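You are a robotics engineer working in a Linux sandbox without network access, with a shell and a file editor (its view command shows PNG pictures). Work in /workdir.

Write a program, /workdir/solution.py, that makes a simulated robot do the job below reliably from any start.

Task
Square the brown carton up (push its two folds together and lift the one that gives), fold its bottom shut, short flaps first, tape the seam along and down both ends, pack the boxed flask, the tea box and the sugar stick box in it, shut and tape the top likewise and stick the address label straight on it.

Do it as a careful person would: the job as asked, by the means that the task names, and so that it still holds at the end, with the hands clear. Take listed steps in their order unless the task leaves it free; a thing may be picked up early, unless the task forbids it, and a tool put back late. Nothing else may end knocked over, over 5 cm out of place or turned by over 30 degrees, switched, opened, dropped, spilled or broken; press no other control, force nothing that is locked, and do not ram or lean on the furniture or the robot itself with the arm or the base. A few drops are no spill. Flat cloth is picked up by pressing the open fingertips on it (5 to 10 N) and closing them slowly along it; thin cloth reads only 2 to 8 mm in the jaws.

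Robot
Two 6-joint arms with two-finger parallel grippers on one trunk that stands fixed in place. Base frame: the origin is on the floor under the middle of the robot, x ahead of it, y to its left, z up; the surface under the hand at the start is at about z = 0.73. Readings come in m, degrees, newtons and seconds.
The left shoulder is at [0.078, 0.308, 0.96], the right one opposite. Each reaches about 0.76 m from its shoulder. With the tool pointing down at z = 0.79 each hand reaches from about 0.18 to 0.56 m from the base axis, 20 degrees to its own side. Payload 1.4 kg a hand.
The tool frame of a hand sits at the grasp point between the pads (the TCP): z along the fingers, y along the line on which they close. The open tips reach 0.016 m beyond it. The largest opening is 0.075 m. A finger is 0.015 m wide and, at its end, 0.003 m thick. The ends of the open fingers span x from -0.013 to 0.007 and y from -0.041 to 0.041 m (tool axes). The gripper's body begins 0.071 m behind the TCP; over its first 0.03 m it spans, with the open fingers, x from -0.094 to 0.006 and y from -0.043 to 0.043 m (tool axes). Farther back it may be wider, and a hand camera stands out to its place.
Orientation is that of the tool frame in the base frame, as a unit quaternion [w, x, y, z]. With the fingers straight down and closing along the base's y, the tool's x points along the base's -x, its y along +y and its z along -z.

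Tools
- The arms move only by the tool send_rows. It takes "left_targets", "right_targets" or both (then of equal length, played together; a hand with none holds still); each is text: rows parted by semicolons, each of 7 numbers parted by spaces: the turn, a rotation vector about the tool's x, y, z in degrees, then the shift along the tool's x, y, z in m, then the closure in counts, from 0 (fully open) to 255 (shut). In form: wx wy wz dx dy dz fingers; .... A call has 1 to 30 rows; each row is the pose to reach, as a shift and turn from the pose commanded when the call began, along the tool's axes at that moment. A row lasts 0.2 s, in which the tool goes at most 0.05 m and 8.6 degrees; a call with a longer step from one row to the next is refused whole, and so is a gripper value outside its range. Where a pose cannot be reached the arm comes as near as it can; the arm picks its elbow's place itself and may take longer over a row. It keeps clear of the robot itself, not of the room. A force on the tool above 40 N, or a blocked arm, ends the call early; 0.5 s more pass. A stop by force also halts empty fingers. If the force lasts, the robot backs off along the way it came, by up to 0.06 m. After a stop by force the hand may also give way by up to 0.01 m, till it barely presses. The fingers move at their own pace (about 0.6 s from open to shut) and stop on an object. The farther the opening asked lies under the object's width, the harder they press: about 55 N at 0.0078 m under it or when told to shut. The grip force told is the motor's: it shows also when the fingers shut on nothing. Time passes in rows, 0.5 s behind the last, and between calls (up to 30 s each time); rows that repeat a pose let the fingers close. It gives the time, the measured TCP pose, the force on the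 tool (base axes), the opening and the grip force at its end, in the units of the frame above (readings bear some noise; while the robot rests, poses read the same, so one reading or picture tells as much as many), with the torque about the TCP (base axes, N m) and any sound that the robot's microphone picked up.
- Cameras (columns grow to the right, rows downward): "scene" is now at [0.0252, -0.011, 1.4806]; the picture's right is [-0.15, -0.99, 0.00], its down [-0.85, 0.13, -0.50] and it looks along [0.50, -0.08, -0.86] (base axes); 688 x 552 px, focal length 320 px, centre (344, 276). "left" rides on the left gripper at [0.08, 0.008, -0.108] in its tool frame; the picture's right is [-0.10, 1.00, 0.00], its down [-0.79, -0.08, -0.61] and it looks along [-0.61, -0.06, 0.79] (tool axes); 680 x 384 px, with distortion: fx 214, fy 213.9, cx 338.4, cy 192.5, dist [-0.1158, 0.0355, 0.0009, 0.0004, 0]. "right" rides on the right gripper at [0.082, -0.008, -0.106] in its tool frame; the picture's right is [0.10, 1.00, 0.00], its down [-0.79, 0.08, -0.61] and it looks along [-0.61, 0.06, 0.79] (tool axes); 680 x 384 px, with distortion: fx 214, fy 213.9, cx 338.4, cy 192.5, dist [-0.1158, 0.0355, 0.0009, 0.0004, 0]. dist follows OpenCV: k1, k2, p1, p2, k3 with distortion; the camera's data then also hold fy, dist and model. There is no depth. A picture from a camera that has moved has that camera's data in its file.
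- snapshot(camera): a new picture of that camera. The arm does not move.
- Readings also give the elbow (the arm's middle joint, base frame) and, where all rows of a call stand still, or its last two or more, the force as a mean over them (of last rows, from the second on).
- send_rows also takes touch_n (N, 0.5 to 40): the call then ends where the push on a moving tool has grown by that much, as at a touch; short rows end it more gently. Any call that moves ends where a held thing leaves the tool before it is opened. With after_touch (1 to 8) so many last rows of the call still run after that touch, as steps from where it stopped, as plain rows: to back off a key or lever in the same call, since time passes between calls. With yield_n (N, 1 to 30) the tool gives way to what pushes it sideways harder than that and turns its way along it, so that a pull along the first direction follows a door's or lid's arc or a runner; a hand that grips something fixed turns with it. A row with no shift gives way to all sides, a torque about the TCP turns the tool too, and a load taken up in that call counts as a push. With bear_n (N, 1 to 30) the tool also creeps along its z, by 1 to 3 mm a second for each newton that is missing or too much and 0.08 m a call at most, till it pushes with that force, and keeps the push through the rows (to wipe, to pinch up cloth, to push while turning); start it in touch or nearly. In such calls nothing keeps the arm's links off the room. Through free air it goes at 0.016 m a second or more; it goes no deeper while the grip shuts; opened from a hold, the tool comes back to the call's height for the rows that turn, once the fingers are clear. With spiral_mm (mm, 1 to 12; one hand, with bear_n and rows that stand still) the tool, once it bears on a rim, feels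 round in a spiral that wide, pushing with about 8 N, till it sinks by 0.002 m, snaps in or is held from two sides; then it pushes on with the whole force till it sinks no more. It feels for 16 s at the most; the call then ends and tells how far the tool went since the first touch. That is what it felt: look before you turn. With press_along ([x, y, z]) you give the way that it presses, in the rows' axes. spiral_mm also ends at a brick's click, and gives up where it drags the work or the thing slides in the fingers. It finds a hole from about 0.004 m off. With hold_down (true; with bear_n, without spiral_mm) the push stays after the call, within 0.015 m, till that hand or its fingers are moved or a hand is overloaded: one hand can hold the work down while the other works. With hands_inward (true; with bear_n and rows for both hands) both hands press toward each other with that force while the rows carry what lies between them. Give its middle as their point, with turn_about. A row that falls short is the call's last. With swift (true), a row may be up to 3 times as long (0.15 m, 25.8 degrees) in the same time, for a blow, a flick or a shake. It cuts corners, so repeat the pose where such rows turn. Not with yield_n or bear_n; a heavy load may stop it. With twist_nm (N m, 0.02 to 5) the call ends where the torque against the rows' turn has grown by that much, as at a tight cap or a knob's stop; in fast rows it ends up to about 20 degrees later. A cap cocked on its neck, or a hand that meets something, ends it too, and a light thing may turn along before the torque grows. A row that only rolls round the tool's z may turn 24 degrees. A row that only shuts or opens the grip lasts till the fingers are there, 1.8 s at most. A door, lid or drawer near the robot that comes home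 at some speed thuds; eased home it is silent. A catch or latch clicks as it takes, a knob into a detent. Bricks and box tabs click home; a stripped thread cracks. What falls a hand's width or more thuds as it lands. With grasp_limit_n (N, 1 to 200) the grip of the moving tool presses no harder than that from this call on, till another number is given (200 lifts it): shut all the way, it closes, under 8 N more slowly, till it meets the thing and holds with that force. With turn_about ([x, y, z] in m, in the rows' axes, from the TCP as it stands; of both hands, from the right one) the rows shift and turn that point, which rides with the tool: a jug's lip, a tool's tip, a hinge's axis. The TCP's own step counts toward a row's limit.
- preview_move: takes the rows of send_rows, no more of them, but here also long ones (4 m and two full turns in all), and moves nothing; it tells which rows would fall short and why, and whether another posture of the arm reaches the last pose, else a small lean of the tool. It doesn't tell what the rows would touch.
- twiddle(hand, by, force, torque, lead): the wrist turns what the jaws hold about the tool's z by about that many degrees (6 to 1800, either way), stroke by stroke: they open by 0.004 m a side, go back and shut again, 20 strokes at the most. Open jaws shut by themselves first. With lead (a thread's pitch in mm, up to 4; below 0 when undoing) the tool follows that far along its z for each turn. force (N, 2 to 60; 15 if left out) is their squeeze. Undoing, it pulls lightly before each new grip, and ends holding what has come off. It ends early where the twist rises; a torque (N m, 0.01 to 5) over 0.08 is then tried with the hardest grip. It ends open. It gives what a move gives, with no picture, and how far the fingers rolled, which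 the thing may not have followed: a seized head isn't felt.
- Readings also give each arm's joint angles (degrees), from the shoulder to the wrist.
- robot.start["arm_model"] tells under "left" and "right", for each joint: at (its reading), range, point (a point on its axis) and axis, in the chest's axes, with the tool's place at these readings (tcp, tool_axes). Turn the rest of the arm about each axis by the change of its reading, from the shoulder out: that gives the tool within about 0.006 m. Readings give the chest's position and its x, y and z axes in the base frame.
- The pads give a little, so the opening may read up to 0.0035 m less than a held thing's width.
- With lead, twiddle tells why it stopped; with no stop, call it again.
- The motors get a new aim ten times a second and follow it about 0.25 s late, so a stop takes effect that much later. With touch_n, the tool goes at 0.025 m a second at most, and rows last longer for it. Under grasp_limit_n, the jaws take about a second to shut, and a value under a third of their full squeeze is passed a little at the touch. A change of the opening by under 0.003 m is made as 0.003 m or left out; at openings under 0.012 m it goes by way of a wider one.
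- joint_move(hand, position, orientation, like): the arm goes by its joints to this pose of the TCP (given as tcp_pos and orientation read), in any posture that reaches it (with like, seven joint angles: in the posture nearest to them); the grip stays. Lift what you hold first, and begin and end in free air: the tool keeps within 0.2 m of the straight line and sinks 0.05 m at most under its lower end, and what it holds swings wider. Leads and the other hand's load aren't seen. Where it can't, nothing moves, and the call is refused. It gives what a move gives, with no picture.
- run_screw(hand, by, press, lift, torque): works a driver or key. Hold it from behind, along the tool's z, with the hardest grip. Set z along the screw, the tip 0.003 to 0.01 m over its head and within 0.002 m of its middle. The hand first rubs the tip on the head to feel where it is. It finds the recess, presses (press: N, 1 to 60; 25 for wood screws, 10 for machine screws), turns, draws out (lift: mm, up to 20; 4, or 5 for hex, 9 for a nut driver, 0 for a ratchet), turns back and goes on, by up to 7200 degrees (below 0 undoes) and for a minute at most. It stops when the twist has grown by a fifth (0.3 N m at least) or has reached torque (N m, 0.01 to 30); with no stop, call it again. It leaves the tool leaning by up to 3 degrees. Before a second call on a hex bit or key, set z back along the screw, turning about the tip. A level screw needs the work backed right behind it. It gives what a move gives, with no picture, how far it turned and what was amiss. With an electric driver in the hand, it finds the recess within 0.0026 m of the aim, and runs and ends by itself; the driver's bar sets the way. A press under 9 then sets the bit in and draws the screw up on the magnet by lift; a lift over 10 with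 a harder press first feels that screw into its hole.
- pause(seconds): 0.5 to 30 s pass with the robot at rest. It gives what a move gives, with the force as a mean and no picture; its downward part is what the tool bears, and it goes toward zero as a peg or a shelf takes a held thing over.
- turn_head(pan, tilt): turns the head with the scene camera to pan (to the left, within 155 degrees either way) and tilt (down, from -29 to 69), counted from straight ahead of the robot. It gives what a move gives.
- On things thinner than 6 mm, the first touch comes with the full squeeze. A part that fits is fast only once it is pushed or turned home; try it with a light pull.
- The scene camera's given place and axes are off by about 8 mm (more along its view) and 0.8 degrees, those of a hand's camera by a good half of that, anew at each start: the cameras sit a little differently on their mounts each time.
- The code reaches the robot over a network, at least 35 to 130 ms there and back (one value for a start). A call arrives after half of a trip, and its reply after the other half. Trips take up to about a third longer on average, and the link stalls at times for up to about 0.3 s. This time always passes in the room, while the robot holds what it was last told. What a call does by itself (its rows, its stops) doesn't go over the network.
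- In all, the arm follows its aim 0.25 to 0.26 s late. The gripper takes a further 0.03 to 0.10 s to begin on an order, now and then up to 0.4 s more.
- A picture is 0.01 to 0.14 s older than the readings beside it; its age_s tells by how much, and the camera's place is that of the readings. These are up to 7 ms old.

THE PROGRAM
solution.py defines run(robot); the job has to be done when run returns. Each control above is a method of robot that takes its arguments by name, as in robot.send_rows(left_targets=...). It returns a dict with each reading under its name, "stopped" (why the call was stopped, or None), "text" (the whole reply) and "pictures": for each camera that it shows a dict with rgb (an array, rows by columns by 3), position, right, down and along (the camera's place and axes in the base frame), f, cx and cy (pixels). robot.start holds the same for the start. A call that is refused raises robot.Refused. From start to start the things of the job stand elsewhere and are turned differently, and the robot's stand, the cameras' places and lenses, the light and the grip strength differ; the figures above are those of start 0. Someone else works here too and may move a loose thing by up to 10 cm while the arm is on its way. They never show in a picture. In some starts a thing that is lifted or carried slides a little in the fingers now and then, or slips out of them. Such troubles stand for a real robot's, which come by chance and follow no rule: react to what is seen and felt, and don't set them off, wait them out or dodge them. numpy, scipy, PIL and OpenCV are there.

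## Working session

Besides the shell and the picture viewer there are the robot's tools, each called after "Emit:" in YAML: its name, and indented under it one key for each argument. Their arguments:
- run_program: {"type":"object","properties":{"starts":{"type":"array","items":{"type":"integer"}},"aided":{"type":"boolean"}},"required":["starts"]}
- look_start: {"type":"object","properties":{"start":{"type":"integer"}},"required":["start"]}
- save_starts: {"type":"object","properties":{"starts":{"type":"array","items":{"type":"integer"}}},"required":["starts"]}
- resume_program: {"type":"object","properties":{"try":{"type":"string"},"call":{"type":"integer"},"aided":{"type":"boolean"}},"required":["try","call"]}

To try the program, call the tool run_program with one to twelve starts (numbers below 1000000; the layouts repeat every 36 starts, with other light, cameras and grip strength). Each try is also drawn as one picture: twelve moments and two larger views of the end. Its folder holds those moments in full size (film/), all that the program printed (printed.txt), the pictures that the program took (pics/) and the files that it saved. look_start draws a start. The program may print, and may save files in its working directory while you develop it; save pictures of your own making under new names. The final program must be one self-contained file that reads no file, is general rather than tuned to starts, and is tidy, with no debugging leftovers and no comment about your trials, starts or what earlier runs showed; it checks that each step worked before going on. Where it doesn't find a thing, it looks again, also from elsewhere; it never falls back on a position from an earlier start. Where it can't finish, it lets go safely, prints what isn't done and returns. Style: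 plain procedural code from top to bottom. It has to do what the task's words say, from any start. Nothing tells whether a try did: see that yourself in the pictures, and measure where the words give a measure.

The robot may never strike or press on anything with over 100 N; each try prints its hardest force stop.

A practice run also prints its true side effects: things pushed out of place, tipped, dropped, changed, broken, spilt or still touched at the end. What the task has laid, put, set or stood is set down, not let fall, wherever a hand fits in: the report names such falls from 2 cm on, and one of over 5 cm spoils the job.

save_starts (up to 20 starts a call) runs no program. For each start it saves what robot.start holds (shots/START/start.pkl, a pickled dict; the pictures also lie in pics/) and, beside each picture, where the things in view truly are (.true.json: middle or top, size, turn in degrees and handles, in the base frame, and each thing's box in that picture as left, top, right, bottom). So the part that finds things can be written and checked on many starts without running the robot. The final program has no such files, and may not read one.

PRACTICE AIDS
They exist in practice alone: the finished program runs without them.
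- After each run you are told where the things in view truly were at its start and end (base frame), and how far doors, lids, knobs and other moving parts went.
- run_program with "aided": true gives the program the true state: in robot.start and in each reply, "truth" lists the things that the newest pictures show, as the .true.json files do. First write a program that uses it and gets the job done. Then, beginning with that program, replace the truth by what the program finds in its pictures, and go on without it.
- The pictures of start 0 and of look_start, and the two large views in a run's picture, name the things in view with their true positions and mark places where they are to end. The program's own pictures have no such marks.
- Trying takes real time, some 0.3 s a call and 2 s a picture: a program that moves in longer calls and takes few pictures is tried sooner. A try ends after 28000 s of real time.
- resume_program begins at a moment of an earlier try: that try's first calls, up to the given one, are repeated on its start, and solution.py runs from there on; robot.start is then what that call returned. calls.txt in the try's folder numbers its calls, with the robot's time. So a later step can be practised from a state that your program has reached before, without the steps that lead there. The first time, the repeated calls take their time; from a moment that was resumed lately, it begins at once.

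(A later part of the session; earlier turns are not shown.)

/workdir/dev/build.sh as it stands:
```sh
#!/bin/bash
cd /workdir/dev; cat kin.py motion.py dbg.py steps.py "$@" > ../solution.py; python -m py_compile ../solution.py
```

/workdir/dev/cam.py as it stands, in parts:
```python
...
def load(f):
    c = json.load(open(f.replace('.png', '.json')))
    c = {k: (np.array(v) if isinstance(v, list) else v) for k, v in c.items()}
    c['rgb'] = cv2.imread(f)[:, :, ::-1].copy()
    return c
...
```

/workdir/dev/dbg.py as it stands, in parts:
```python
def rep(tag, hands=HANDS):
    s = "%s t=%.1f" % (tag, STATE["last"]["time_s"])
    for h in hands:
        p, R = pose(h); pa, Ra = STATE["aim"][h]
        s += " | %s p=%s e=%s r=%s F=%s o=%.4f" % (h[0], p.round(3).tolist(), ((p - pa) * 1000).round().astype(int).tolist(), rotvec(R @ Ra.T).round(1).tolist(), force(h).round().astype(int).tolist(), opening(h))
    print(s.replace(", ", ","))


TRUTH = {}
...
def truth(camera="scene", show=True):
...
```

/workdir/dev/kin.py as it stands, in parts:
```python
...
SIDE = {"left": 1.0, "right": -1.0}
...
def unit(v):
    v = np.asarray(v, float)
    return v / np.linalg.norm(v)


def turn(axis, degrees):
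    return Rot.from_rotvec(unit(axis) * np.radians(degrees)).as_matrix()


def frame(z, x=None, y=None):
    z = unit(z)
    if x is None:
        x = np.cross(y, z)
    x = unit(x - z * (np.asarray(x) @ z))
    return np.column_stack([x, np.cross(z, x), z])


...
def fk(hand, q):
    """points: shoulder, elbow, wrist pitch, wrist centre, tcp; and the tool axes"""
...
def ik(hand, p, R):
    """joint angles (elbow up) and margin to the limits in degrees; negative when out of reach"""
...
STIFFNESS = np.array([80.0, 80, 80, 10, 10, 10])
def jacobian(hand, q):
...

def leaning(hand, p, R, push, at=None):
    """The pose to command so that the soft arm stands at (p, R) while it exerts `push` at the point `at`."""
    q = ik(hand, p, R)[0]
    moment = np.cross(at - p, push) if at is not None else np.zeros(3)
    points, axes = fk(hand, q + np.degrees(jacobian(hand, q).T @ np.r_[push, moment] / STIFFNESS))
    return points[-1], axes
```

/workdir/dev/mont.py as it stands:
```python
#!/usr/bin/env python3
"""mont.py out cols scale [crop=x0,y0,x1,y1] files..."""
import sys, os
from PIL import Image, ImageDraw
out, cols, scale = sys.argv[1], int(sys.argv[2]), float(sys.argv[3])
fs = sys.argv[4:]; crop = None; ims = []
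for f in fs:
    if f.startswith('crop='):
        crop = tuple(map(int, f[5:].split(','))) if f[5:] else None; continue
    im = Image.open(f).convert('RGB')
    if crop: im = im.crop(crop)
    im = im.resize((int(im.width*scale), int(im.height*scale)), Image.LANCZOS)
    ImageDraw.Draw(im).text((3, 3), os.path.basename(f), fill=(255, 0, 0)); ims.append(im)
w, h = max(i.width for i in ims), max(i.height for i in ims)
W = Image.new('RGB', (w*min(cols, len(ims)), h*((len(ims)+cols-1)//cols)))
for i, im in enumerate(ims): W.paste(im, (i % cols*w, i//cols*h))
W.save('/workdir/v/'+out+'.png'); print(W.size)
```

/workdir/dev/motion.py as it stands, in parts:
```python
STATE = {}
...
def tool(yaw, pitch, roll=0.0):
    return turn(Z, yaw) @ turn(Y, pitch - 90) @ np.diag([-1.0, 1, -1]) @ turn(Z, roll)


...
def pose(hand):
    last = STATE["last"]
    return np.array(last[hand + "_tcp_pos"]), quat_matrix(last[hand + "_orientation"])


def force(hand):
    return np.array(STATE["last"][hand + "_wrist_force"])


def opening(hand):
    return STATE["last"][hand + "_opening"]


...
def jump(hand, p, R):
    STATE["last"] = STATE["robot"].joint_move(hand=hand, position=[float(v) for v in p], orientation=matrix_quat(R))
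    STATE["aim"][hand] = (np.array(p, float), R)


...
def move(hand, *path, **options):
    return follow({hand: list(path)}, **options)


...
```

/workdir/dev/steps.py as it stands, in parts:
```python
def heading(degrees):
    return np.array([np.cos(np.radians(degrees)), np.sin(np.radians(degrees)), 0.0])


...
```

Emit:
resume_program:
  try: "012_start22"
  call: 31
  aided: true

```text
start 22: the program ran to its end; ended at 88 s after 50 calls; force stops 0; side effects: none; picture: runs/015_start22/film.png
truly, at the start (base frame, m): brown carton middle [0.445, -0.163, 0.732], turned -85.0 degrees; boxed flask middle [0.38, 0.192, 0.757], turned -95.0 degrees; brown carton inside top [0.401, -0.167, 0.818], turned -85.0 degrees; tea box middle [0.498, 0.166, 0.751], turned -114.0 degrees; sugar stick box middle [0.627, 0.003, 0.747], turned 144.0 degrees; address label middle [0.614, 0.207, 0.805], turned -104.0 degrees; brown carton left bottom flap middle [0.353, -0.136, 0.739], turned to 0.0 degrees (shut 90.0, open 0.0); brown carton front bottom flap middle [0.352, -0.171, 0.732], turned to 0.0 degrees (shut 90.0, open 0.0); brown carton left wall middle [0.442, -0.128, 0.739], turned to 2.0 degrees (shut 90.0, open 0.0); brown carton back bottom flap middle [0.366, -0.34, 0.742], turned to 0.0 degrees (shut 90.0, open 0.0); brown carton left top flap middle [0.532, -0.12, 0.739], turned to 0.0 degrees (shut 90.0, open 0.0); brown carton back wall middle [0.459, -0.332, 0.742], turned to 178.0 degrees (shut 90.0, open 0.0); brown carton front top flap middle [0.539, -0.155, 0.732], turned to 0.0 degrees (shut 90.0, open 0.0); brown carton back top flap middle [0.553, -0.324, 0.742], turned to 0.0 degrees (shut 90.0, open 0.0)
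truly, at the end (base frame, m): brown carton middle [0.396, -0.058, 0.732], turned -79.0 degrees; boxed flask middle [0.392, 0.387, 0.757], turned 174.0 degrees; tea box middle [0.491, 0.17, 0.751], turned -121.0 degrees; sugar stick box middle [0.491, 0.302, 0.747], turned 177.0 degrees; address label middle [0.608, 0.232, 0.805], turned -118.0 degrees; brown carton left wall middle [0.379, 0.029, 0.813], turned to 67.2 degrees (shut 90.0, open 0.0); brown carton left top flap middle [0.467, 0.046, 0.813], turned to 0.8 degrees (shut 90.0, open 0.0); brown carton left bottom flap middle [0.291, 0.011, 0.813], turned to 0.0 degrees (shut 90.0, open 0.0); label feeder middle [0.631, 0.22, 0.767], turned -118.0 degrees; brown carton right bottom flap middle [0.339, -0.227, 0.811], turned to -0.0 degrees (shut 90.0, open 0.0); red tape gun middle [0.531, -0.549, 0.759], turned 14.0 degrees; brown carton back wall middle [0.409, -0.123, 0.892], turned to 112.8 degrees (shut 90.0, open 0.0); brown carton back top flap middle [0.501, -0.104, 0.892], turned to 0.0 degrees (shut 90.0, open 0.0); brown carton front top flap middle [0.488, -0.04, 0.732], turned to 0.3 degrees (shut 90.0, open 0.0); brown carton back bottom flap middle [0.317, -0.141, 0.892], turned to 0.0 degrees (shut 90.0, open 0.0); brown carton front bottom flap middle [0.304, -0.077, 0.732], turned to 0.0 degrees (shut 90.0, open 0.0)
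truly, parts that move: brown carton left bottom flap turns from 90 (shut) to 0 (open) degrees: 0 at the start, 0 to 0 on the way, 0 at the end; brown carton front bottom flap turns from 90 (shut) to 0 (open) degrees: 0 at the start, 0 to 0 on the way, 0 at the end; brown carton left wall turns from 90 (shut) to 0 (open) degrees: 2 at the start, 2 to 125.7 on the way, 67.2 at the end; brown carton back bottom flap turns from 90 (shut) to 0 (open) degrees: 0 at the start, 0 to 0 on the way, 0 at the end; brown carton left top flap turns from 90 (shut) to 0 (open) degrees: 0 at the start, 0 to 0.8 on the way, 0.8 at the end; brown carton back wall turns from 90 (shut) to 0 (open) degrees: 178 at the start, 54.3 to 178 on the way, 112.8 at the end; brown carton front top flap turns from 90 (shut) to 0 (open) degrees: 0 at the start, 0 to 0.3 on the way, 0.3 at the end; brown carton back top flap turns from 90 (shut) to 0 (open) degrees: 0 at the start, 0 to 0 on the way, 0 at the end
0] F=[-2,-14,5] o=0.0571
   T: lw=2 ([0.403, -0.087, 0.791], -81.0, 30)
f 18 t=63.4 | r p=[0.445,-0.324,0.951] e=[19,-66,35] r=[-14.7,-6.9,-3.6] F=[5,-13,8] o=0.0571
   T: lw=2 ([0.404, -0.087, 0.792], -81.0, 30)
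f 21 t=64.6 | r p=[0.445,-0.323,0.95] e=[23,-77,40] r=[-17.2,-8.0,-3.9] F=[2,-13,8] o=0.0571
   T: lw=29 ([0.405, -0.096, 0.771], -80.0, 19)
arc 70 t=65.7 | r p=[0.435,-0.274,0.908] e=[2,-10,6] r=[-2.4,-0.4,-0.1] F=[4,0,3] o=0.0571
   T: lw=73 ([0.399, -0.106, 0.732], -79.0, 0)
arc 90 t=67.5 | r p=[0.423,-0.218,0.916] e=[-3,-11,5] r=[-1.9,0.4,0.2] F=[-2,-4,0] o=0.0571
   T: lw=92 ([0.4, -0.106, 0.732], -79.0, 0)
arc 105 t=69.0 | r p=[0.416,-0.173,0.908] e=[-5,-8,3] r=[-1.8,0.8,0.3] F=[-4,-4,0] o=0.0571
   T: lw=108 ([0.401, -0.107, 0.732], -79.0, 0)
   T: lw=108 ([0.401, -0.107, 0.732], -79.0, 0)
arc 120 t=72.7 | r p=[0.411,-0.138,0.89] e=[-3,-7,4] r=[-0.9,0.4,0.3] F=[-1,-2,2] o=0.0571
   T: lw=121 ([0.402, -0.104, 0.732], -79.0, 0)
REACH right (np.float64(-2.442343637171277), 3) 4 [ 0.4097 -0.0968  0.8595] [ 35.243   41.8884  75.2474  77.3875 114.9745 120.4423]
arc 135 t=74.0 | r p=[0.412,-0.118,0.876] e=[3,-21,16] r=[-0.7,0.1,0.5] F=[0,-2,1] o=0.0571
   T: lw=123 ([0.399, -0.084, 0.732], -80.0, 0)
REACH right (np.float64(-5.794663353847113), 3) 4 [ 0.4058 -0.0706  0.8248] [ 38.3671  47.5685  73.5163  74.752  114.1977 123.7947]
arc 150 t=75.1 | r p=[0.414,-0.113,0.867] e=[8,-42,43] r=[-0.5,0.2,0.9] F=[0,0,0] o=0.0571
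   T: lw=123 ([0.398, -0.075, 0.732], -80.0, 0)
REACH right (np.float64(-7.265670501857173), 2) 3 [ 0.4039 -0.0586  0.7984] [ 39.7523  51.3323  72.9742  72.0821 113.8302 125.2657]
arc 160 t=76.4 | r p=[0.412,-0.108,0.849] e=[8,-49,51] r=[-0.3,0.3,1.3] F=[-2,-2,1] o=0.0571
   T: lw=125 ([0.396, -0.062, 0.732], -79.0, 0)
REACH right (np.float64(-6.906171351900397), 0) 4 [ 0.4049 -0.0631  0.8071] [ 39.3443  50.1336  73.1522  73.0535 114.2785 124.9062]
   T: lw=115 ([0.396, -0.059, 0.732], -79.0, 0)
REACH right (np.float64(-4.979647046225921), 0) 4 [ 0.4087 -0.0834  0.8419] [ 37.3345  45.2726  73.8032  76.7177 115.8418 122.9796]
   T: lw=101 ([0.396, -0.058, 0.732], -79.0, 0)
REACH right (np.float64(-1.2967491478886188), 0) 4 [ 0.4127 -0.1117  0.8745] [ 33.9163  39.6678  75.7426  78.7517 116.7255 119.2967]
   T: lw=69 ([0.396, -0.058, 0.732], -79.0, 0)
   T: lw=67 ([0.396, -0.058, 0.732], -79.0, 0)
   T: lw=67 ([0.396, -0.058, 0.732], -79.0, 0)
   T: lw=67 ([0.396, -0.058, 0.732], -79.0, 0)
   T: lw=67 ([0.396, -0.058, 0.732], -79.0, 0)
```

```bash
cd /workdir/dev
cat > ex5.py <<'E'


ROLLER = np.array([0.1415, -0.0505, 0.0])
GRASP = np.array([-0.05, -0.018, -0.003])


def gun_axes(t, alpha):
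    """gun upright, travelling along t, handle leaning by alpha toward t"""
    u = -np.cos(np.radians(alpha)) * Z - np.sin(np.radians(alpha)) * t
    w = np.cross(Z, t)
    return np.column_stack([u, np.cross(w, u), w])


def look(hand, eye, target, up=None):
    best = None
    along = unit(np.asarray(target) - np.asarray(eye))
    local = frame([-0.61, -0.06 * SIDE[hand], 0.79], y=[-0.1 * SIDE[hand], 1, 0])
    for roll in range(0, 360, 10):
        R = frame(along, x=[0.01, 0.02, -1]) @ turn(Z, roll) @ local.T
        p = np.asarray(eye) - R @ [0.08, 0.008 * SIDE[hand], -0.107]
        m = min(ik(hand, p, R)[1], 15) + 100 * p[2]
        if ik(hand, p, R)[1] > 0 and (best is None or m > best[0]):
            best = (m, p, R)
    jump(hand, best[1], best[2])


def main(robot):
    robot.turn_head(pan=-40, tilt=55)
    truth(show=False); truth(show=False)
    g = TRUTH["red tape gun"]
    print(g)
    G = turn(Z, g["yaw"])
    R = tool(g["yaw"], 55)
    p = np.array(g["centre"]) + G @ GRASP
    hold = G.T @ R
    jump("right", p - 0.08 * R[:, 2], R)
    move("right", (p, R, 0), speed=0.08); rep("at", ["right"])
    truth("right", show=False)
    move("right", (p, R, 255), grasp_limit_n=200); rep("grip", ["right"])
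    move("right", (p + 0.12 * Z, R), speed=0.08); rep("lift", ["right"])
    truth("right", show=False); truth(show=False); print(TRUTH["red tape gun"])
    t = heading(150)
    def at(point, alpha):
        G = gun_axes(t, alpha)
        return np.asarray(point) + G @ (GRASP - ROLLER), G @ hold
    start = np.array([0.52, -0.26, 0.745 + 0.012])
    robot.turn_head(pan=-15, tilt=55)
    jump("right", *at(start + 0.08 * Z, 30)); rep("upright", ["right"])
    truth("right", show=False); truth(show=False); print(TRUTH["red tape gun"])
    look("left", [0.5, 0.0, 0.88], [0.48, -0.25, 0.8])
    truth("left", show=False)
    print([n for n in TRUTH])
E
./build.sh ex5.py
```

```text
(no output)
```

Emit:
resume_program:
  try: "012_start22"
  call: 31
  aided: true

```text
start 22: the program ran to its end; ended at 61 s after 16 calls; force stops 0; side effects: wp gun is still touched; picture: runs/016_start22/film.png
truly, at the start (base frame, m): brown carton middle [0.445, -0.163, 0.732], turned -85.0 degrees; boxed flask middle [0.38, 0.192, 0.757], turned -95.0 degrees; brown carton inside top [0.401, -0.167, 0.818], turned -85.0 degrees; tea box middle [0.498, 0.166, 0.751], turned -114.0 degrees; sugar stick box middle [0.627, 0.003, 0.747], turned 144.0 degrees; address label middle [0.614, 0.207, 0.805], turned -104.0 degrees; brown carton left bottom flap middle [0.353, -0.136, 0.739], turned to 0.0 degrees (shut 90.0, open 0.0); brown carton front bottom flap middle [0.352, -0.171, 0.732], turned to 0.0 degrees (shut 90.0, open 0.0); brown carton left wall middle [0.442, -0.128, 0.739], turned to 2.0 degrees (shut 90.0, open 0.0); brown carton back bottom flap middle [0.366, -0.34, 0.742], turned to 0.0 degrees (shut 90.0, open 0.0); brown carton left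 top flap middle [0.532, -0.12, 0.739], turned to 0.0 degrees (shut 90.0, open 0.0); brown carton back wall middle [0.459, -0.332, 0.742], turned to 178.0 degrees (shut 90.0, open 0.0); brown carton front top flap middle [0.539, -0.155, 0.732], turned to 0.0 degrees (shut 90.0, open 0.0); brown carton back top flap middle [0.553, -0.324, 0.742], turned to 0.0 degrees (shut 90.0, open 0.0)
truly, at the end (base frame, m): boxed flask middle [0.392, 0.387, 0.757], turned 174.0 degrees; brown carton inside top [0.369, -0.114, 0.818], turned -82.0 degrees; tea box middle [0.491, 0.168, 0.751], turned -120.0 degrees; sugar stick box middle [0.491, 0.302, 0.747], turned 177.0 degrees; address label middle [0.608, 0.232, 0.805], turned -118.0 degrees; red tape gun middle [0.483, -0.251, 0.946], turned -43.0 degrees; brown carton front top flap middle [0.506, -0.095, 0.732], turned to 0.0 degrees (shut 90.0, open 0.0); brown carton left top flap middle [0.497, -0.061, 0.739], turned to 0.0 degrees (shut 90.0, open 0.0); brown carton left wall middle [0.408, -0.073, 0.739], turned to 2.0 degrees (shut 90.0, open 0.0); brown carton back top flap middle [0.529, -0.263, 0.742], turned to 0.0 degrees (shut 90.0, open 0.0); brown carton back wall middle [0.436, -0.276, 0.742], turned to 178.0 degrees (shut 90.0, open 0.0); brown carton front bottom flap middle [0.32, -0.12, 0.732], turned to 0.0 degrees (shut 90.0, open 0.0); brown carton left bottom flap middle [0.319, -0.085, 0.739], turned to 0.0 degrees (shut 90.0, open 0.0); brown carton back bottom flap middle [0.343, -0.289, 0.742], turned to 0.0 degrees (shut 90.0, open 0.0); leaflet middle [0.856, -0.125, 0.863], turned -82.0 degrees; label feeder middle [0.631, 0.22, 0.767], turned -118.0 degrees
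truly, parts that move: brown carton left bottom flap turns from 90 (shut) to 0 (open) degrees: 0 at the start, 0 to 0 on the way, 0 at the end; brown carton front bottom flap turns from 90 (shut) to 0 (open) degrees: 0 at the start, 0 to 0 on the way, 0 at the end; brown carton left wall turns from 90 (shut) to 0 (open) degrees: 2 at the start, 2 to 2 on the way, 2 at the end; brown carton back bottom flap turns from 90 (shut) to 0 (open) degrees: 0 at the start, 0 to 0 on the way, 0 at the end; brown carton left top flap turns from 90 (shut) to 0 (open) degrees: 0 at the start, 0 to 0 on the way, 0 at the end; brown carton back wall turns from 90 (shut) to 0 (open) degrees: 178 at the start, 178 to 178 on the way, 178 at the end; brown carton front top flap turns from 90 (shut) to 0 (open) degrees: 0 at the start, 0 to 0 on the way, 0 at the end; brown carton back top flap turns from 90 (shut) to 0 (open) degrees: 0 at the start, 0 to 0 on the way, 0 at the end
{'name': 'red tape gun', 'centre': [0.531, -0.549, 0.759], 'size': [0.307, 0.125, 0.058], 'yaw': 14.0, 'tilt': 0, 'foot_top_z': [0.73, 0.788], 'handles': [[0.444, -0.588, 0.759]]}
at t=51.9 | r p=[0.485,-0.578,0.758] e=[-2,0,2] r=[0.3,0.1,0.1] F=[0,2,0] o=0.0750
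grip t=53.2 | r p=[0.487,-0.581,0.759] e=[0,-3,3] r=[-0.1,-0.3,-0.1] F=[0,0,1] o=0.0218
lift t=55.4 | r p=[0.472,-0.575,0.849] e=[-15,4,-27] r=[1.4,4.8,-0.7] F=[0,1,-5] o=0.0218
{'name': 'red tape gun', 'centre': [0.515, -0.543, 0.843], 'size': [0.307, 0.125, 0.058], 'yaw': 14.0, 'tilt': 6, 'foot_top_z': [0.798, 0.888], 'handles': [[0.428, -0.581, 0.851]]}
upright t=59.2 | r p=[0.456,-0.226,0.991] e=[-7,-3,-28] r=[0.2,7.1,-1.6] F=[5,-2,-3] o=0.0218
{'name': 'red tape gun', 'centre': [0.483, -0.251, 0.946], 'size': [0.307, 0.125, 0.058], 'yaw': -43.0, 'tilt': 85, 'foot_top_z': [0.779, 1.114], 'handles': [[0.442, -0.217, 1.025]]}
['brown carton', 'boxed flask', 'inside', 'tea box', 'sugar stick box', 'address label', 'left wall', 'front bottom flap', 'left bottom flap', 'front top flap', 'left top flap', 'back wall', 'label feeder', 'back bottom flap', 'back top flap', 'red tape gun', 'right wall', 'right top flap', 'right bottom flap', 'leaflet']
```

```bash
cd /workdir; ls runs/016_start22/pics/*.png; P=runs/016_start22/pics; python dev/mont.py out 2 1 $(ls $P/*right.png | head -3) $(ls $P/*left.png | tail -1)
```

```text
runs/016_start22/pics/042_scene.png
runs/016_start22/pics/043_scene.png
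runs/016_start22/pics/046_right.png
runs/016_start22/pics/050_right.png
runs/016_start22/pics/051_scene.png
runs/016_start22/pics/054_right.png
runs/016_start22/pics/055_scene.png
runs/016_start22/pics/057_left.png
(1360, 768)
```

View /workdir/v/out.png

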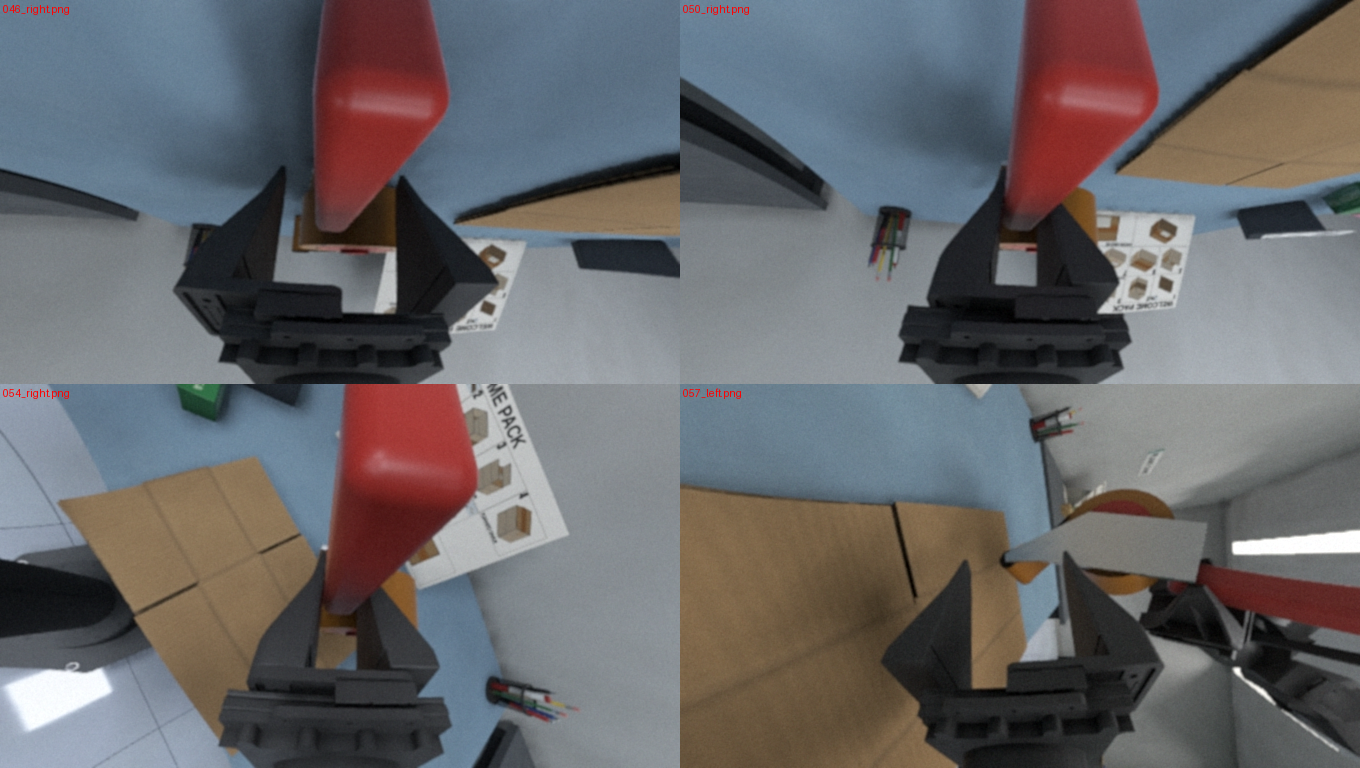

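```bash
cd /workdir; python - <<'E'
from PIL import Image
a=Image.open('runs/016_start22/pics/057_left.png').crop((280,70,600,250)).resize((960,540),Image.LANCZOS).rotate(90,expand=True)
b=Image.open('runs/016_start22/pics/055_scene.png').crop((280,120,560,400)).resize((840,840),Image.LANCZOS)
im=Image.new('RGB',(540+840,960)); im.paste(a,(0,0)); im.paste(b,(540,0)); im.save('v/out.png')
E
```

```text
(no output)
```

View /workdir/v/out.png

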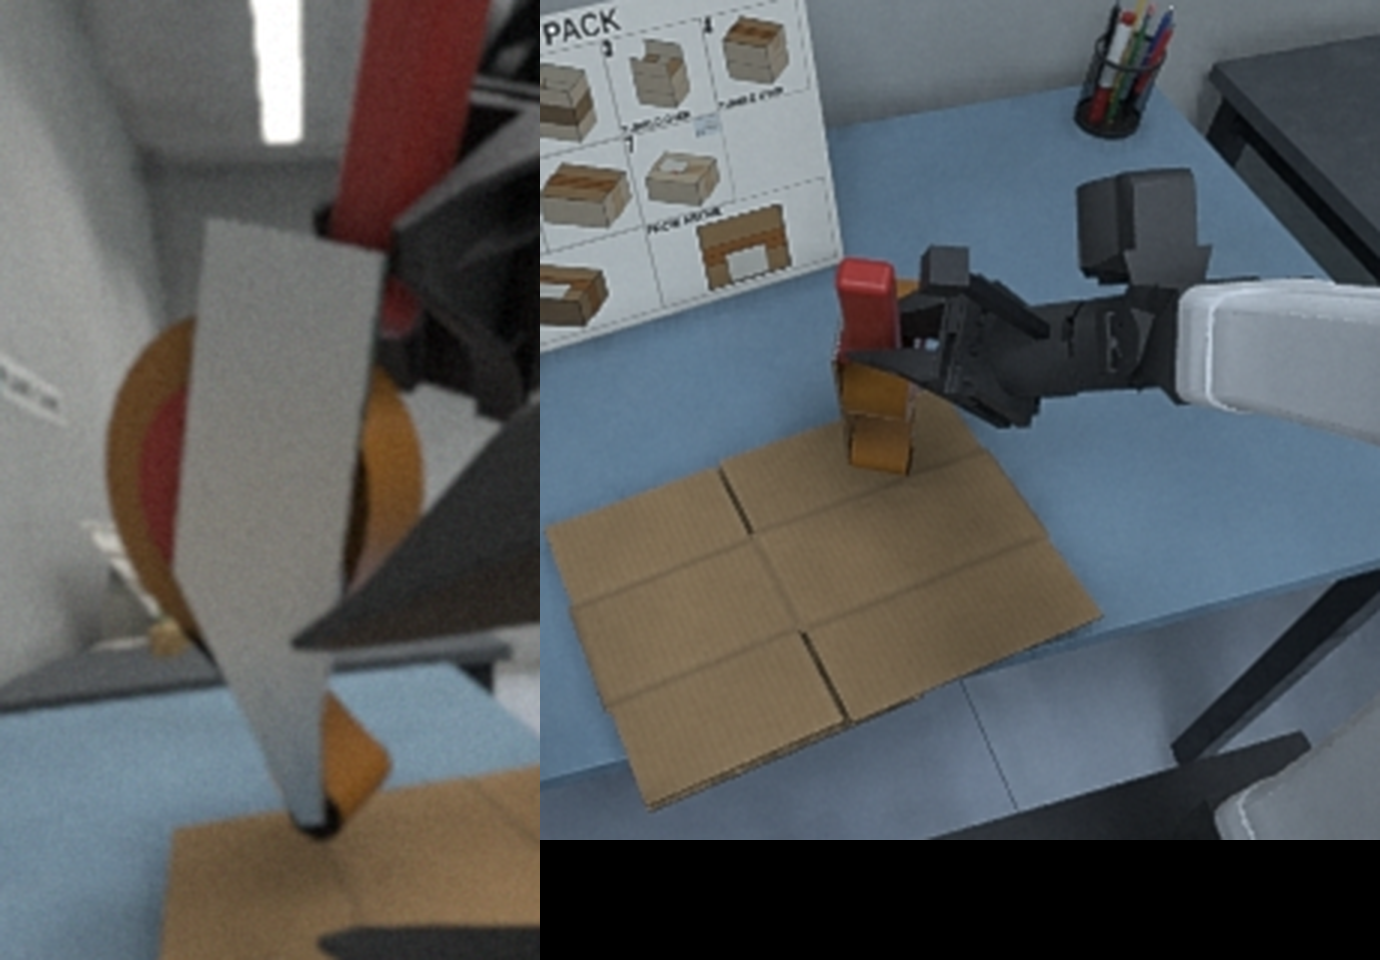

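```bash
cd /workdir/dev; python - <<'E'
s=open('kin.py').read()
i=s.index('def leaning')
s=s[:i]+'''def leaning(hand, p, R, push, at=None, load=None):
    """The pose to command so that the soft arm stands at (p, R) while it exerts `push` at the point `at`
    and carries `load` = (weight, point)."""
    q = ik(hand, p, R)[0]
    wrench = np.r_[push, np.cross(at - p, push) if at is not None else np.zeros(3)]
    if load:
        wrench = wrench + np.r_[load[0] * Z, np.cross(load[1] - p, load[0] * Z)]
    points, axes = fk(hand, q + np.degrees(jacobian(hand, q).T @ wrench / STIFFNESS))
    return points[-1], axes
'''
open('kin.py','w').write(s)
s=open('ex5.py').read()
i=s.index('def main')
open('gun.py','w').write(s[:i])
open('ex6.py','w').write('''

def main(robot):
    hold = tool(0, 55)
    t = heading(150)
    STATE["grip"]["right"] = 255
    def at(point, alpha, push=0 * Z):
        G = gun_axes(t, alpha)
        point = np.asarray(point)
        return leaning("right", point + G @ (GRASP - ROLLER), G @ hold, push, point, (3.8, point + G @ (np.array([0.02, 0, 0]) - ROLLER)))
    def roller(tag):
        p, R = pose("right")
        G = R @ hold.T
        print(tag, (p + G @ (ROLLER - GRASP)).round(4), "alpha %.1f" % np.degrees(np.arcsin(-G[:, 0] @ t)), "w", G[:, 2].round(2), force("right").round(), opening("right"))
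    start = np.array([0.53, -0.30, 0.742 + 0.012])
    jump("right", *at(start + 0.05 * Z, 30)); roller("up")
    R = tool(-30, 70)
    p = np.array([0.38, -0.04, 0.755])
    jump("left", p + 0.06 * Z, R)
    move("left", (p + 0.01 * Z, R, 0), leaning("left", p, R, -10 * Z), speed=0.08); rep("hold", ["left"])
    move("right", at(start + 0.01 * Z, 30), speed=0.06); roller("near")
    move("right", at(start, 30, -6 * Z), speed=0.04); roller("press"); truth(show=False)
    for s in (0.04, 0.08, 0.12, 0.16):
        move("right", at(start + s * t, 30, -6 * Z + 2 * t), speed=0.06); roller("pull"); truth(show=False)
    move("right", at(start + s * t + 0.03 * Z, 30), speed=0.06); roller("lift"); truth(show=False)
    move("right", at(start + s * t + 0.08 * Z, 30), speed=0.06); roller("lift"); truth(show=False)
    print(TRUTH["red tape gun"], [n for n in TRUTH]); print(STATE["last"]["text"])
''')
E
./build.sh gun.py ex6.py; grep -n "" ../runs/016_start22/calls.txt | tail -12 | cut -c1-150
```

```text
36:36 51.9 s send_rows
37:37 52.0 s snapshot
38:38 53.2 s send_rows
39:39 55.4 s send_rows
40:40 55.5 s snapshot
41:41 55.6 s snapshot
42:42 57.0 s turn_head
43:43 59.2 s joint_move
44:44 59.3 s snapshot
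45:45 59.4 s snapshot
46:46 60.8 s joint_move
47:47 61.0 s snapshot
```

Emit:
resume_program:
  try: "016_start22"
  call: 45
  aided: true

```text
start 22: the program ran to its end; ended at 77 s after 18 calls; force stops 0; side effects: wp carton left bottom is still touched; wp gun is still touched; picture: runs/017_start22/film.png
truly, at the start (base frame, m): brown carton middle [0.445, -0.163, 0.732], turned -85.0 degrees; boxed flask middle [0.38, 0.192, 0.757], turned -95.0 degrees; brown carton inside top [0.401, -0.167, 0.818], turned -85.0 degrees; tea box middle [0.498, 0.166, 0.751], turned -114.0 degrees; sugar stick box middle [0.627, 0.003, 0.747], turned 144.0 degrees; address label middle [0.614, 0.207, 0.805], turned -104.0 degrees; brown carton left bottom flap middle [0.353, -0.136, 0.739], turned to 0.0 degrees (shut 90.0, open 0.0); brown carton front bottom flap middle [0.352, -0.171, 0.732], turned to 0.0 degrees (shut 90.0, open 0.0); brown carton left wall middle [0.442, -0.128, 0.739], turned to 2.0 degrees (shut 90.0, open 0.0); brown carton back bottom flap middle [0.366, -0.34, 0.742], turned to 0.0 degrees (shut 90.0, open 0.0); brown carton left top flap middle [0.532, -0.12, 0.739], turned to 0.0 degrees (shut 90.0, open 0.0); brown carton back wall middle [0.459, -0.332, 0.742], turned to 178.0 degrees (shut 90.0, open 0.0); brown carton front top flap middle [0.539, -0.155, 0.732], turned to 0.0 degrees (shut 90.0, open 0.0); brown carton back top flap middle [0.553, -0.324, 0.742], turned to 0.0 degrees (shut 90.0, open 0.0)
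truly, at the end (base frame, m): brown carton middle [0.413, -0.108, 0.732], turned -82.0 degrees; boxed flask middle [0.392, 0.387, 0.757], turned 174.0 degrees; brown carton inside top [0.369, -0.114, 0.818], turned -82.0 degrees; tea box middle [0.491, 0.168, 0.751], turned -120.0 degrees; sugar stick box middle [0.491, 0.302, 0.747], turned 177.0 degrees; address label middle [0.608, 0.232, 0.805], turned -118.0 degrees; brown carton left wall middle [0.408, -0.073, 0.739], turned to 2.0 degrees (shut 90.0, open 0.0); brown carton left bottom flap middle [0.319, -0.085, 0.738], turned to 0.3 degrees (shut 90.0, open 0.0); red tape gun middle [0.391, -0.222, 0.97], turned -33.0 degrees; brown carton front bottom flap middle [0.32, -0.12, 0.732], turned to -0.0 degrees (shut 90.0, open 0.0); brown carton left top flap middle [0.497, -0.061, 0.739], turned to 0.0 degrees (shut 90.0, open 0.0); brown carton front top flap middle [0.506, -0.095, 0.732], turned to 0.0 degrees (shut 90.0, open 0.0); brown carton back wall middle [0.436, -0.276, 0.742], turned to 178.0 degrees (shut 90.0, open 0.0); brown carton back bottom flap middle [0.343, -0.289, 0.742], turned to 0.0 degrees (shut 90.0, open 0.0); brown carton back top flap middle [0.529, -0.263, 0.741], turned to 0.4 degrees (shut 90.0, open 0.0); label feeder middle [0.631, 0.22, 0.767], turned -118.0 degrees
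truly, parts that move: brown carton left bottom flap turns from 90 (shut) to 0 (open) degrees: 0 at the start, 0 to 0.3 on the way, 0.3 at the end; brown carton front bottom flap turns from 90 (shut) to 0 (open) degrees: 0 at the start, 0 to 0 on the way, -0 at the end; brown carton left wall turns from 90 (shut) to 0 (open) degrees: 2 at the start, 2 to 2 on the way, 2 at the end; brown carton back bottom flap turns from 90 (shut) to 0 (open) degrees: 0 at the start, 0 to 0 on the way, 0 at the end; brown carton left top flap turns from 90 (shut) to 0 (open) degrees: 0 at the start, 0 to 0 on the way, 0 at the end; brown carton back wall turns from 90 (shut) to 0 (open) degrees: 178 at the start, 178 to 178 on the way, 178 at the end; brown carton front top flap turns from 90 (shut) to 0 (open) degrees: 0 at the start, 0 to 0 on the way, 0 at the end; brown carton back top flap turns from 90 (shut) to 0 (open) degrees: 0 at the start, 0 to 0.5 on the way, 0.4 at the end
0.3023  0.7994] alpha 29.0 w [-0.51 -0.86  0.02] [-4.  3. -5.] 0.0218
hold t=63.8 | l p=[0.376,-0.037,0.757] e=[19,-22,34] r=[-4.7,-3.4,0.2] F=[-4,4,11] o=0.0750
near [ 0.5273 -0.3017  0.7635] alpha 29.4 w [-0.51 -0.86  0.01] [-1. -1. -2.] 0.0218
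press [ 0.5345 -0.3023  0.7579] alpha 30.8 w [-0.51 -0.86 -0.  ] [ 1. -1.  4.] 0.0218
pull [ 0.4954 -0.2717  0.7571] alpha 29.6 w [-0.48 -0.87 -0.02] [ 1. -1.  4.] 0.0218
pull [ 0.4608 -0.2499  0.7576] alpha 29.5 w [-0.48 -0.88 -0.03] [-0.  0.  3.] 0.0218
pull [ 0.4238 -0.2286  0.7575] alpha 29.1 w [-0.47 -0.88 -0.02] [ 2. -3.  7.] 0.0218
REACH right (np.float64(-3.5061400348718337), 3) 4 [ 0.3148 -0.1789  0.9132] [ -2.5926 -19.7577 169.1148 -13.0714  51.6821 121.5061]
pull [ 0.4137 -0.2241  0.7579] alpha 29.4 w [-0.47 -0.88 -0.03] [ 3. -1.  3.] 0.0218
REACH right (np.float64(-3.1637492864960564), 0) 7 [ 0.3188 -0.1792  0.9243] [ -2.6268 -21.9864 168.2225 -11.9948  51.7418 121.1637]
lift [ 0.4147 -0.2329  0.7829] alpha 29.2 w [-0.5  -0.86 -0.01] [ 2. -1. -6.] 0.0218
REACH right (np.float64(-1.0394074593466485), 0) 5 [ 0.3419 -0.1812  1.0014] [ -2.9293 -31.5864 160.124   -6.5408  51.7969 119.0394]
lift [ 0.4135 -0.2348  0.8289] alpha 29.0 w [-0.51 -0.86 -0.  ] [-2.  2. -8.] 0.0218
{'name': 'red tape gun', 'centre': [0.391, -0.222, 0.97], 'size': [0.307, 0.125, 0.058], 'yaw': -33.0, 'tilt': 89, 'foot_top_z': [0.805, 1.136], 'handles': [[0.34, -0.19, 1.044]]} ['brown carton', 'boxed flask', 'inside', 'tea box', 'sugar stick box', 'address label', 'red tape gun', 'label feeder', 'back wall', 'back top flap', 'back bottom flap', 'front top flap', 'left wall', 'left top flap', 'front bottom flap', 'left bottom flap']
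time_s: 77.0
left_tcp_pos: [0.3748, -0.0379, 0.7566]
left_orientation: [0.153, 0.256, 0.953, -0.047]
left_wrist_force: [-1.8, 0.9, 12.0]
left_moment: [-0.29, 0.2, -0.05]
left_opening: 0.075
left_grasp_force: 0.1
left_joint angles: [47.2, 48.2, 0.0, 88.5, 25.5, 94.8, 16.5]
left_elbow: [0.207, 0.141, 1.1358]
right_tcp_pos: [0.3592, -0.2, 1.0121]
right_orientation: [-0.03, 0.687, 0.527, 0.499]
right_wrist_force: [-1.6, 2.2, -7.8]
right_moment: [0.05, 0.13, -0.06]
right_opening: 0.0218
right_grasp_force: 49.6
right_joint angles: [-7.4, -26.9, 0.0, 150.0, 7.9, 49.7, 116.7]
right_elbow: [-0.0389, -0.2872, 1.195]
right joints allow a turn about the tool's z of: [0.0, -240.0]
chest position: [-0.0001, -0.0, 0.9599]
chest axes: [[1.0, 0.0, 0.0001], [0.0, 1.0, 0.0], [-0.0001, 0.0, 1.0]]
head pan, tilt: [-15.0, 55.0]
```

```bash
cd /workdir; P=runs/017_start22/pics; python dev/mont.py out 3 1.6 crop=270,130,550,410 $(ls $P/*scene.png | tail -7 | sed -n '1p;2p;4p;5p;6p;7p')
```

```text
(1344, 896)
```

View /workdir/v/out.png

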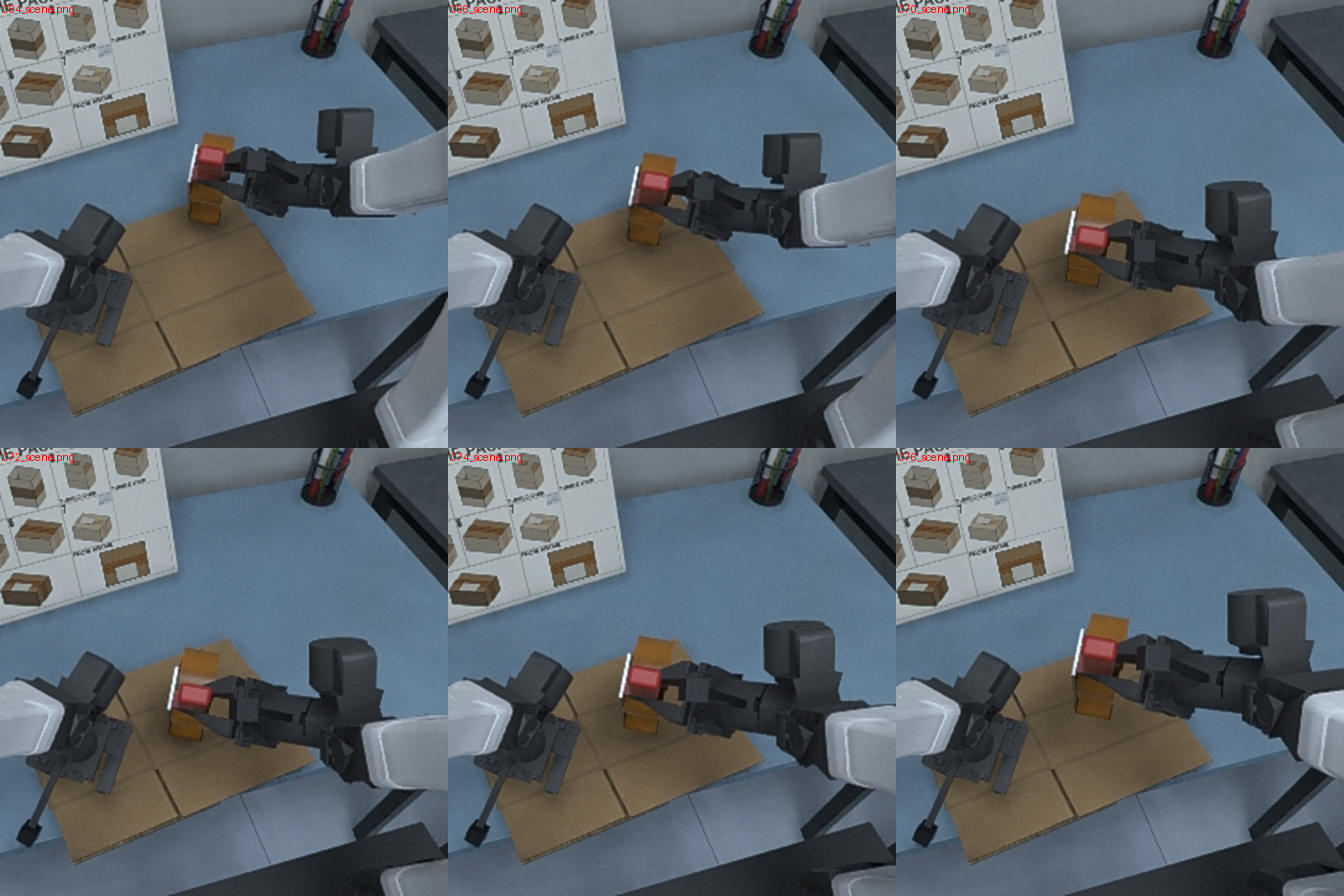

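```bash
cd /workdir/dev; cat > ex7.py <<'E'


def main(robot):
    p, R = pose("left")
    STATE["aim"]["left"] = (p, R)
    move("left", (p + 0.08 * Z, R)); rep("up")
    look("left", [0.56, -0.02, 0.86], [0.46, -0.26, 0.77])
    truth("left")
E
./build.sh gun.py ex7.py; tail -1 ../runs/017_start22/calls.txt
```

```text
63 77.0 s snapshot
```

Emit:
resume_program:
  try: "017_start22"
  call: 63

```text
start 22: the program ran to its end; ended at 80 s after 3 calls; force stops 0; side effects: wp gun is still touched; picture: runs/018_start22/film.png
truly, at the start (base frame, m): brown carton middle [0.445, -0.163, 0.732], turned -85.0 degrees; boxed flask middle [0.38, 0.192, 0.757], turned -95.0 degrees; brown carton inside top [0.401, -0.167, 0.818], turned -85.0 degrees; tea box middle [0.498, 0.166, 0.751], turned -114.0 degrees; sugar stick box middle [0.627, 0.003, 0.747], turned 144.0 degrees; address label middle [0.614, 0.207, 0.805], turned -104.0 degrees; brown carton left bottom flap middle [0.353, -0.136, 0.739], turned to 0.0 degrees (shut 90.0, open 0.0); brown carton front bottom flap middle [0.352, -0.171, 0.732], turned to 0.0 degrees (shut 90.0, open 0.0); brown carton left wall middle [0.442, -0.128, 0.739], turned to 2.0 degrees (shut 90.0, open 0.0); brown carton back bottom flap middle [0.366, -0.34, 0.742], turned to 0.0 degrees (shut 90.0, open 0.0); brown carton left top flap middle [0.532, -0.12, 0.739], turned to 0.0 degrees (shut 90.0, open 0.0); brown carton back wall middle [0.459, -0.332, 0.742], turned to 178.0 degrees (shut 90.0, open 0.0); brown carton front top flap middle [0.539, -0.155, 0.732], turned to 0.0 degrees (shut 90.0, open 0.0); brown carton back top flap middle [0.553, -0.324, 0.742], turned to 0.0 degrees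 (shut 90.0, open 0.0)
truly, at the end (base frame, m): brown carton middle [0.445, -0.122, 0.732], turned -89.0 degrees; boxed flask middle [0.392, 0.387, 0.757], turned 174.0 degrees; brown carton inside top [0.401, -0.123, 0.818], turned -89.0 degrees; tea box middle [0.491, 0.168, 0.751], turned -120.0 degrees; sugar stick box middle [0.491, 0.302, 0.747], turned 177.0 degrees; address label middle [0.608, 0.232, 0.805], turned -118.0 degrees; red tape gun middle [0.391, -0.222, 0.97], turned -33.0 degrees; brown carton front top flap middle [0.539, -0.12, 0.732], turned to 0.0 degrees (shut 90.0, open 0.0); brown carton left top flap middle [0.535, -0.085, 0.739], turned to -0.0 degrees (shut 90.0, open 0.0); brown carton left wall middle [0.445, -0.087, 0.739], turned to 2.0 degrees (shut 90.0, open 0.0); brown carton back top flap middle [0.543, -0.29, 0.741], turned to 0.4 degrees (shut 90.0, open 0.0); brown carton back wall middle [0.449, -0.292, 0.742], turned to 178.0 degrees (shut 90.0, open 0.0); brown carton front bottom flap middle [0.352, -0.124, 0.732], turned to 0.1 degrees (shut 90.0, open 0.0); brown carton left bottom flap middle [0.355, -0.089, 0.738], turned to 0.2 degrees (shut 90.0, open 0.0); brown carton back bottom flap middle [0.355, -0.294, 0.742], turned to 0.0 degrees (shut 90.0, open 0.0); leaflet middle [0.856, -0.125, 0.863], turned -82.0 degrees
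truly, parts that move: brown carton left bottom flap turns from 90 (shut) to 0 (open) degrees: 0 at the start, 0 to 0.3 on the way, 0.2 at the end; brown carton front bottom flap turns from 90 (shut) to 0 (open) degrees: 0 at the start, 0 to 0.1 on the way, 0.1 at the end; brown carton left wall turns from 90 (shut) to 0 (open) degrees: 2 at the start, 2 to 2 on the way, 2 at the end; brown carton back bottom flap turns from 90 (shut) to 0 (open) degrees: 0 at the start, 0 to 0 on the way, 0 at the end; brown carton left top flap turns from 90 (shut) to 0 (open) degrees: 0 at the start, 0 to 0 on the way, -0 at the end; brown carton back wall turns from 90 (shut) to 0 (open) degrees: 178 at the start, 178 to 178 on the way, 178 at the end; brown carton front top flap turns from 90 (shut) to 0 (open) degrees: 0 at the start, 0 to 0 on the way, 0 at the end; brown carton back top flap turns from 90 (shut) to 0 (open) degrees: 0 at the start, 0 to 0.5 on the way, 0.4 at the end
up t=78.0 | l p=[0.36,-0.021,0.801] e=[-15,17,-36] r=[4.9,4.2,0.3] F=[1,0,-1] o=0.0750 | r p=[0.359,-0.199,1.012] e=[0,0,0] r=[0.0,0.0,0.0] F=[0,-1,-5] o=0.0218
   T:
```

```bash
cd /workdir; P=runs/018_start22/pics; python - <<'E'
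from PIL import Image
import glob
a=Image.open(sorted(glob.glob('/workdir/runs/018_start22/pics/*left.png'))[-1]); a=a.resize((1360,768),Image.LANCZOS); a.save('/workdir/v/out.png')
E
```

```text
(no output)
```

View /workdir/v/out.png

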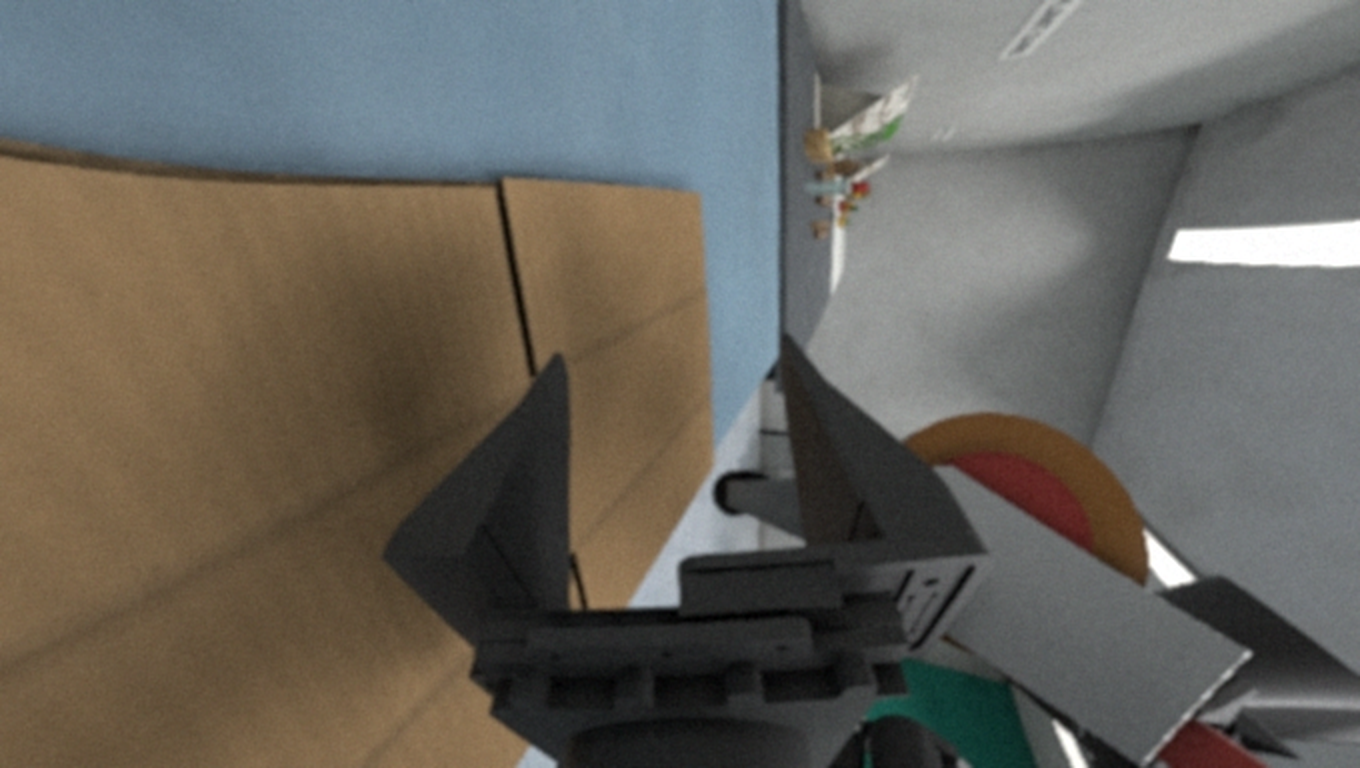

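```bash
cd /workdir/dev
cat > ex7.py <<'E'


def look2(hand, eye, target, local=(-0.85, 0, 0.5)):
    best = None
    along = unit(np.asarray(target) - np.asarray(eye))
    local = frame(local, y=[0, 1, 0])
    for roll in range(0, 360, 10):
        R = frame(along, x=[0.01, 0.02, -1]) @ turn(Z, roll) @ local.T
        p = np.asarray(eye) - R @ [0.08, 0.008 * SIDE[hand], -0.107]
        m = min(ik(hand, p, R)[1], 15) + 100 * p[1]
        if ik(hand, p, R)[1] > 0 and (best is None or m > best[0]):
            best = (m, p, R)
    jump(hand, best[1], best[2])


def main(robot):
    hold = tool(0, 55)
    STATE["grip"]["right"] = 255
    def at(point, G):
        point = np.asarray(point)
        return leaning("right", point + G @ (GRASP - ROLLER), G @ hold, 0 * Z, point, (3.8, point + G @ (np.array([0.02, 0, 0]) - ROLLER)))
    G = turn(Z, 60)
    n = np.array([0.5, -0.05, 0.92])
    jump("right", *at(n, G))
    c = n + G @ [-0.01, 0.01, 0]
    for d in ([0.9, 0.4, 0.25], [0.15, 0.2, 1], [0.3, 1, 0.3], [0.8, -0.5, 0.5]):
        try:
            look2("left", c + 0.1 * G @ unit(d), c, (-1, 0, 0.15)); truth("left", show=False)
        except Exception as e:
            print(d, e)
E
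./build.sh gun.py ex7.py
```

```text
(no output)
```

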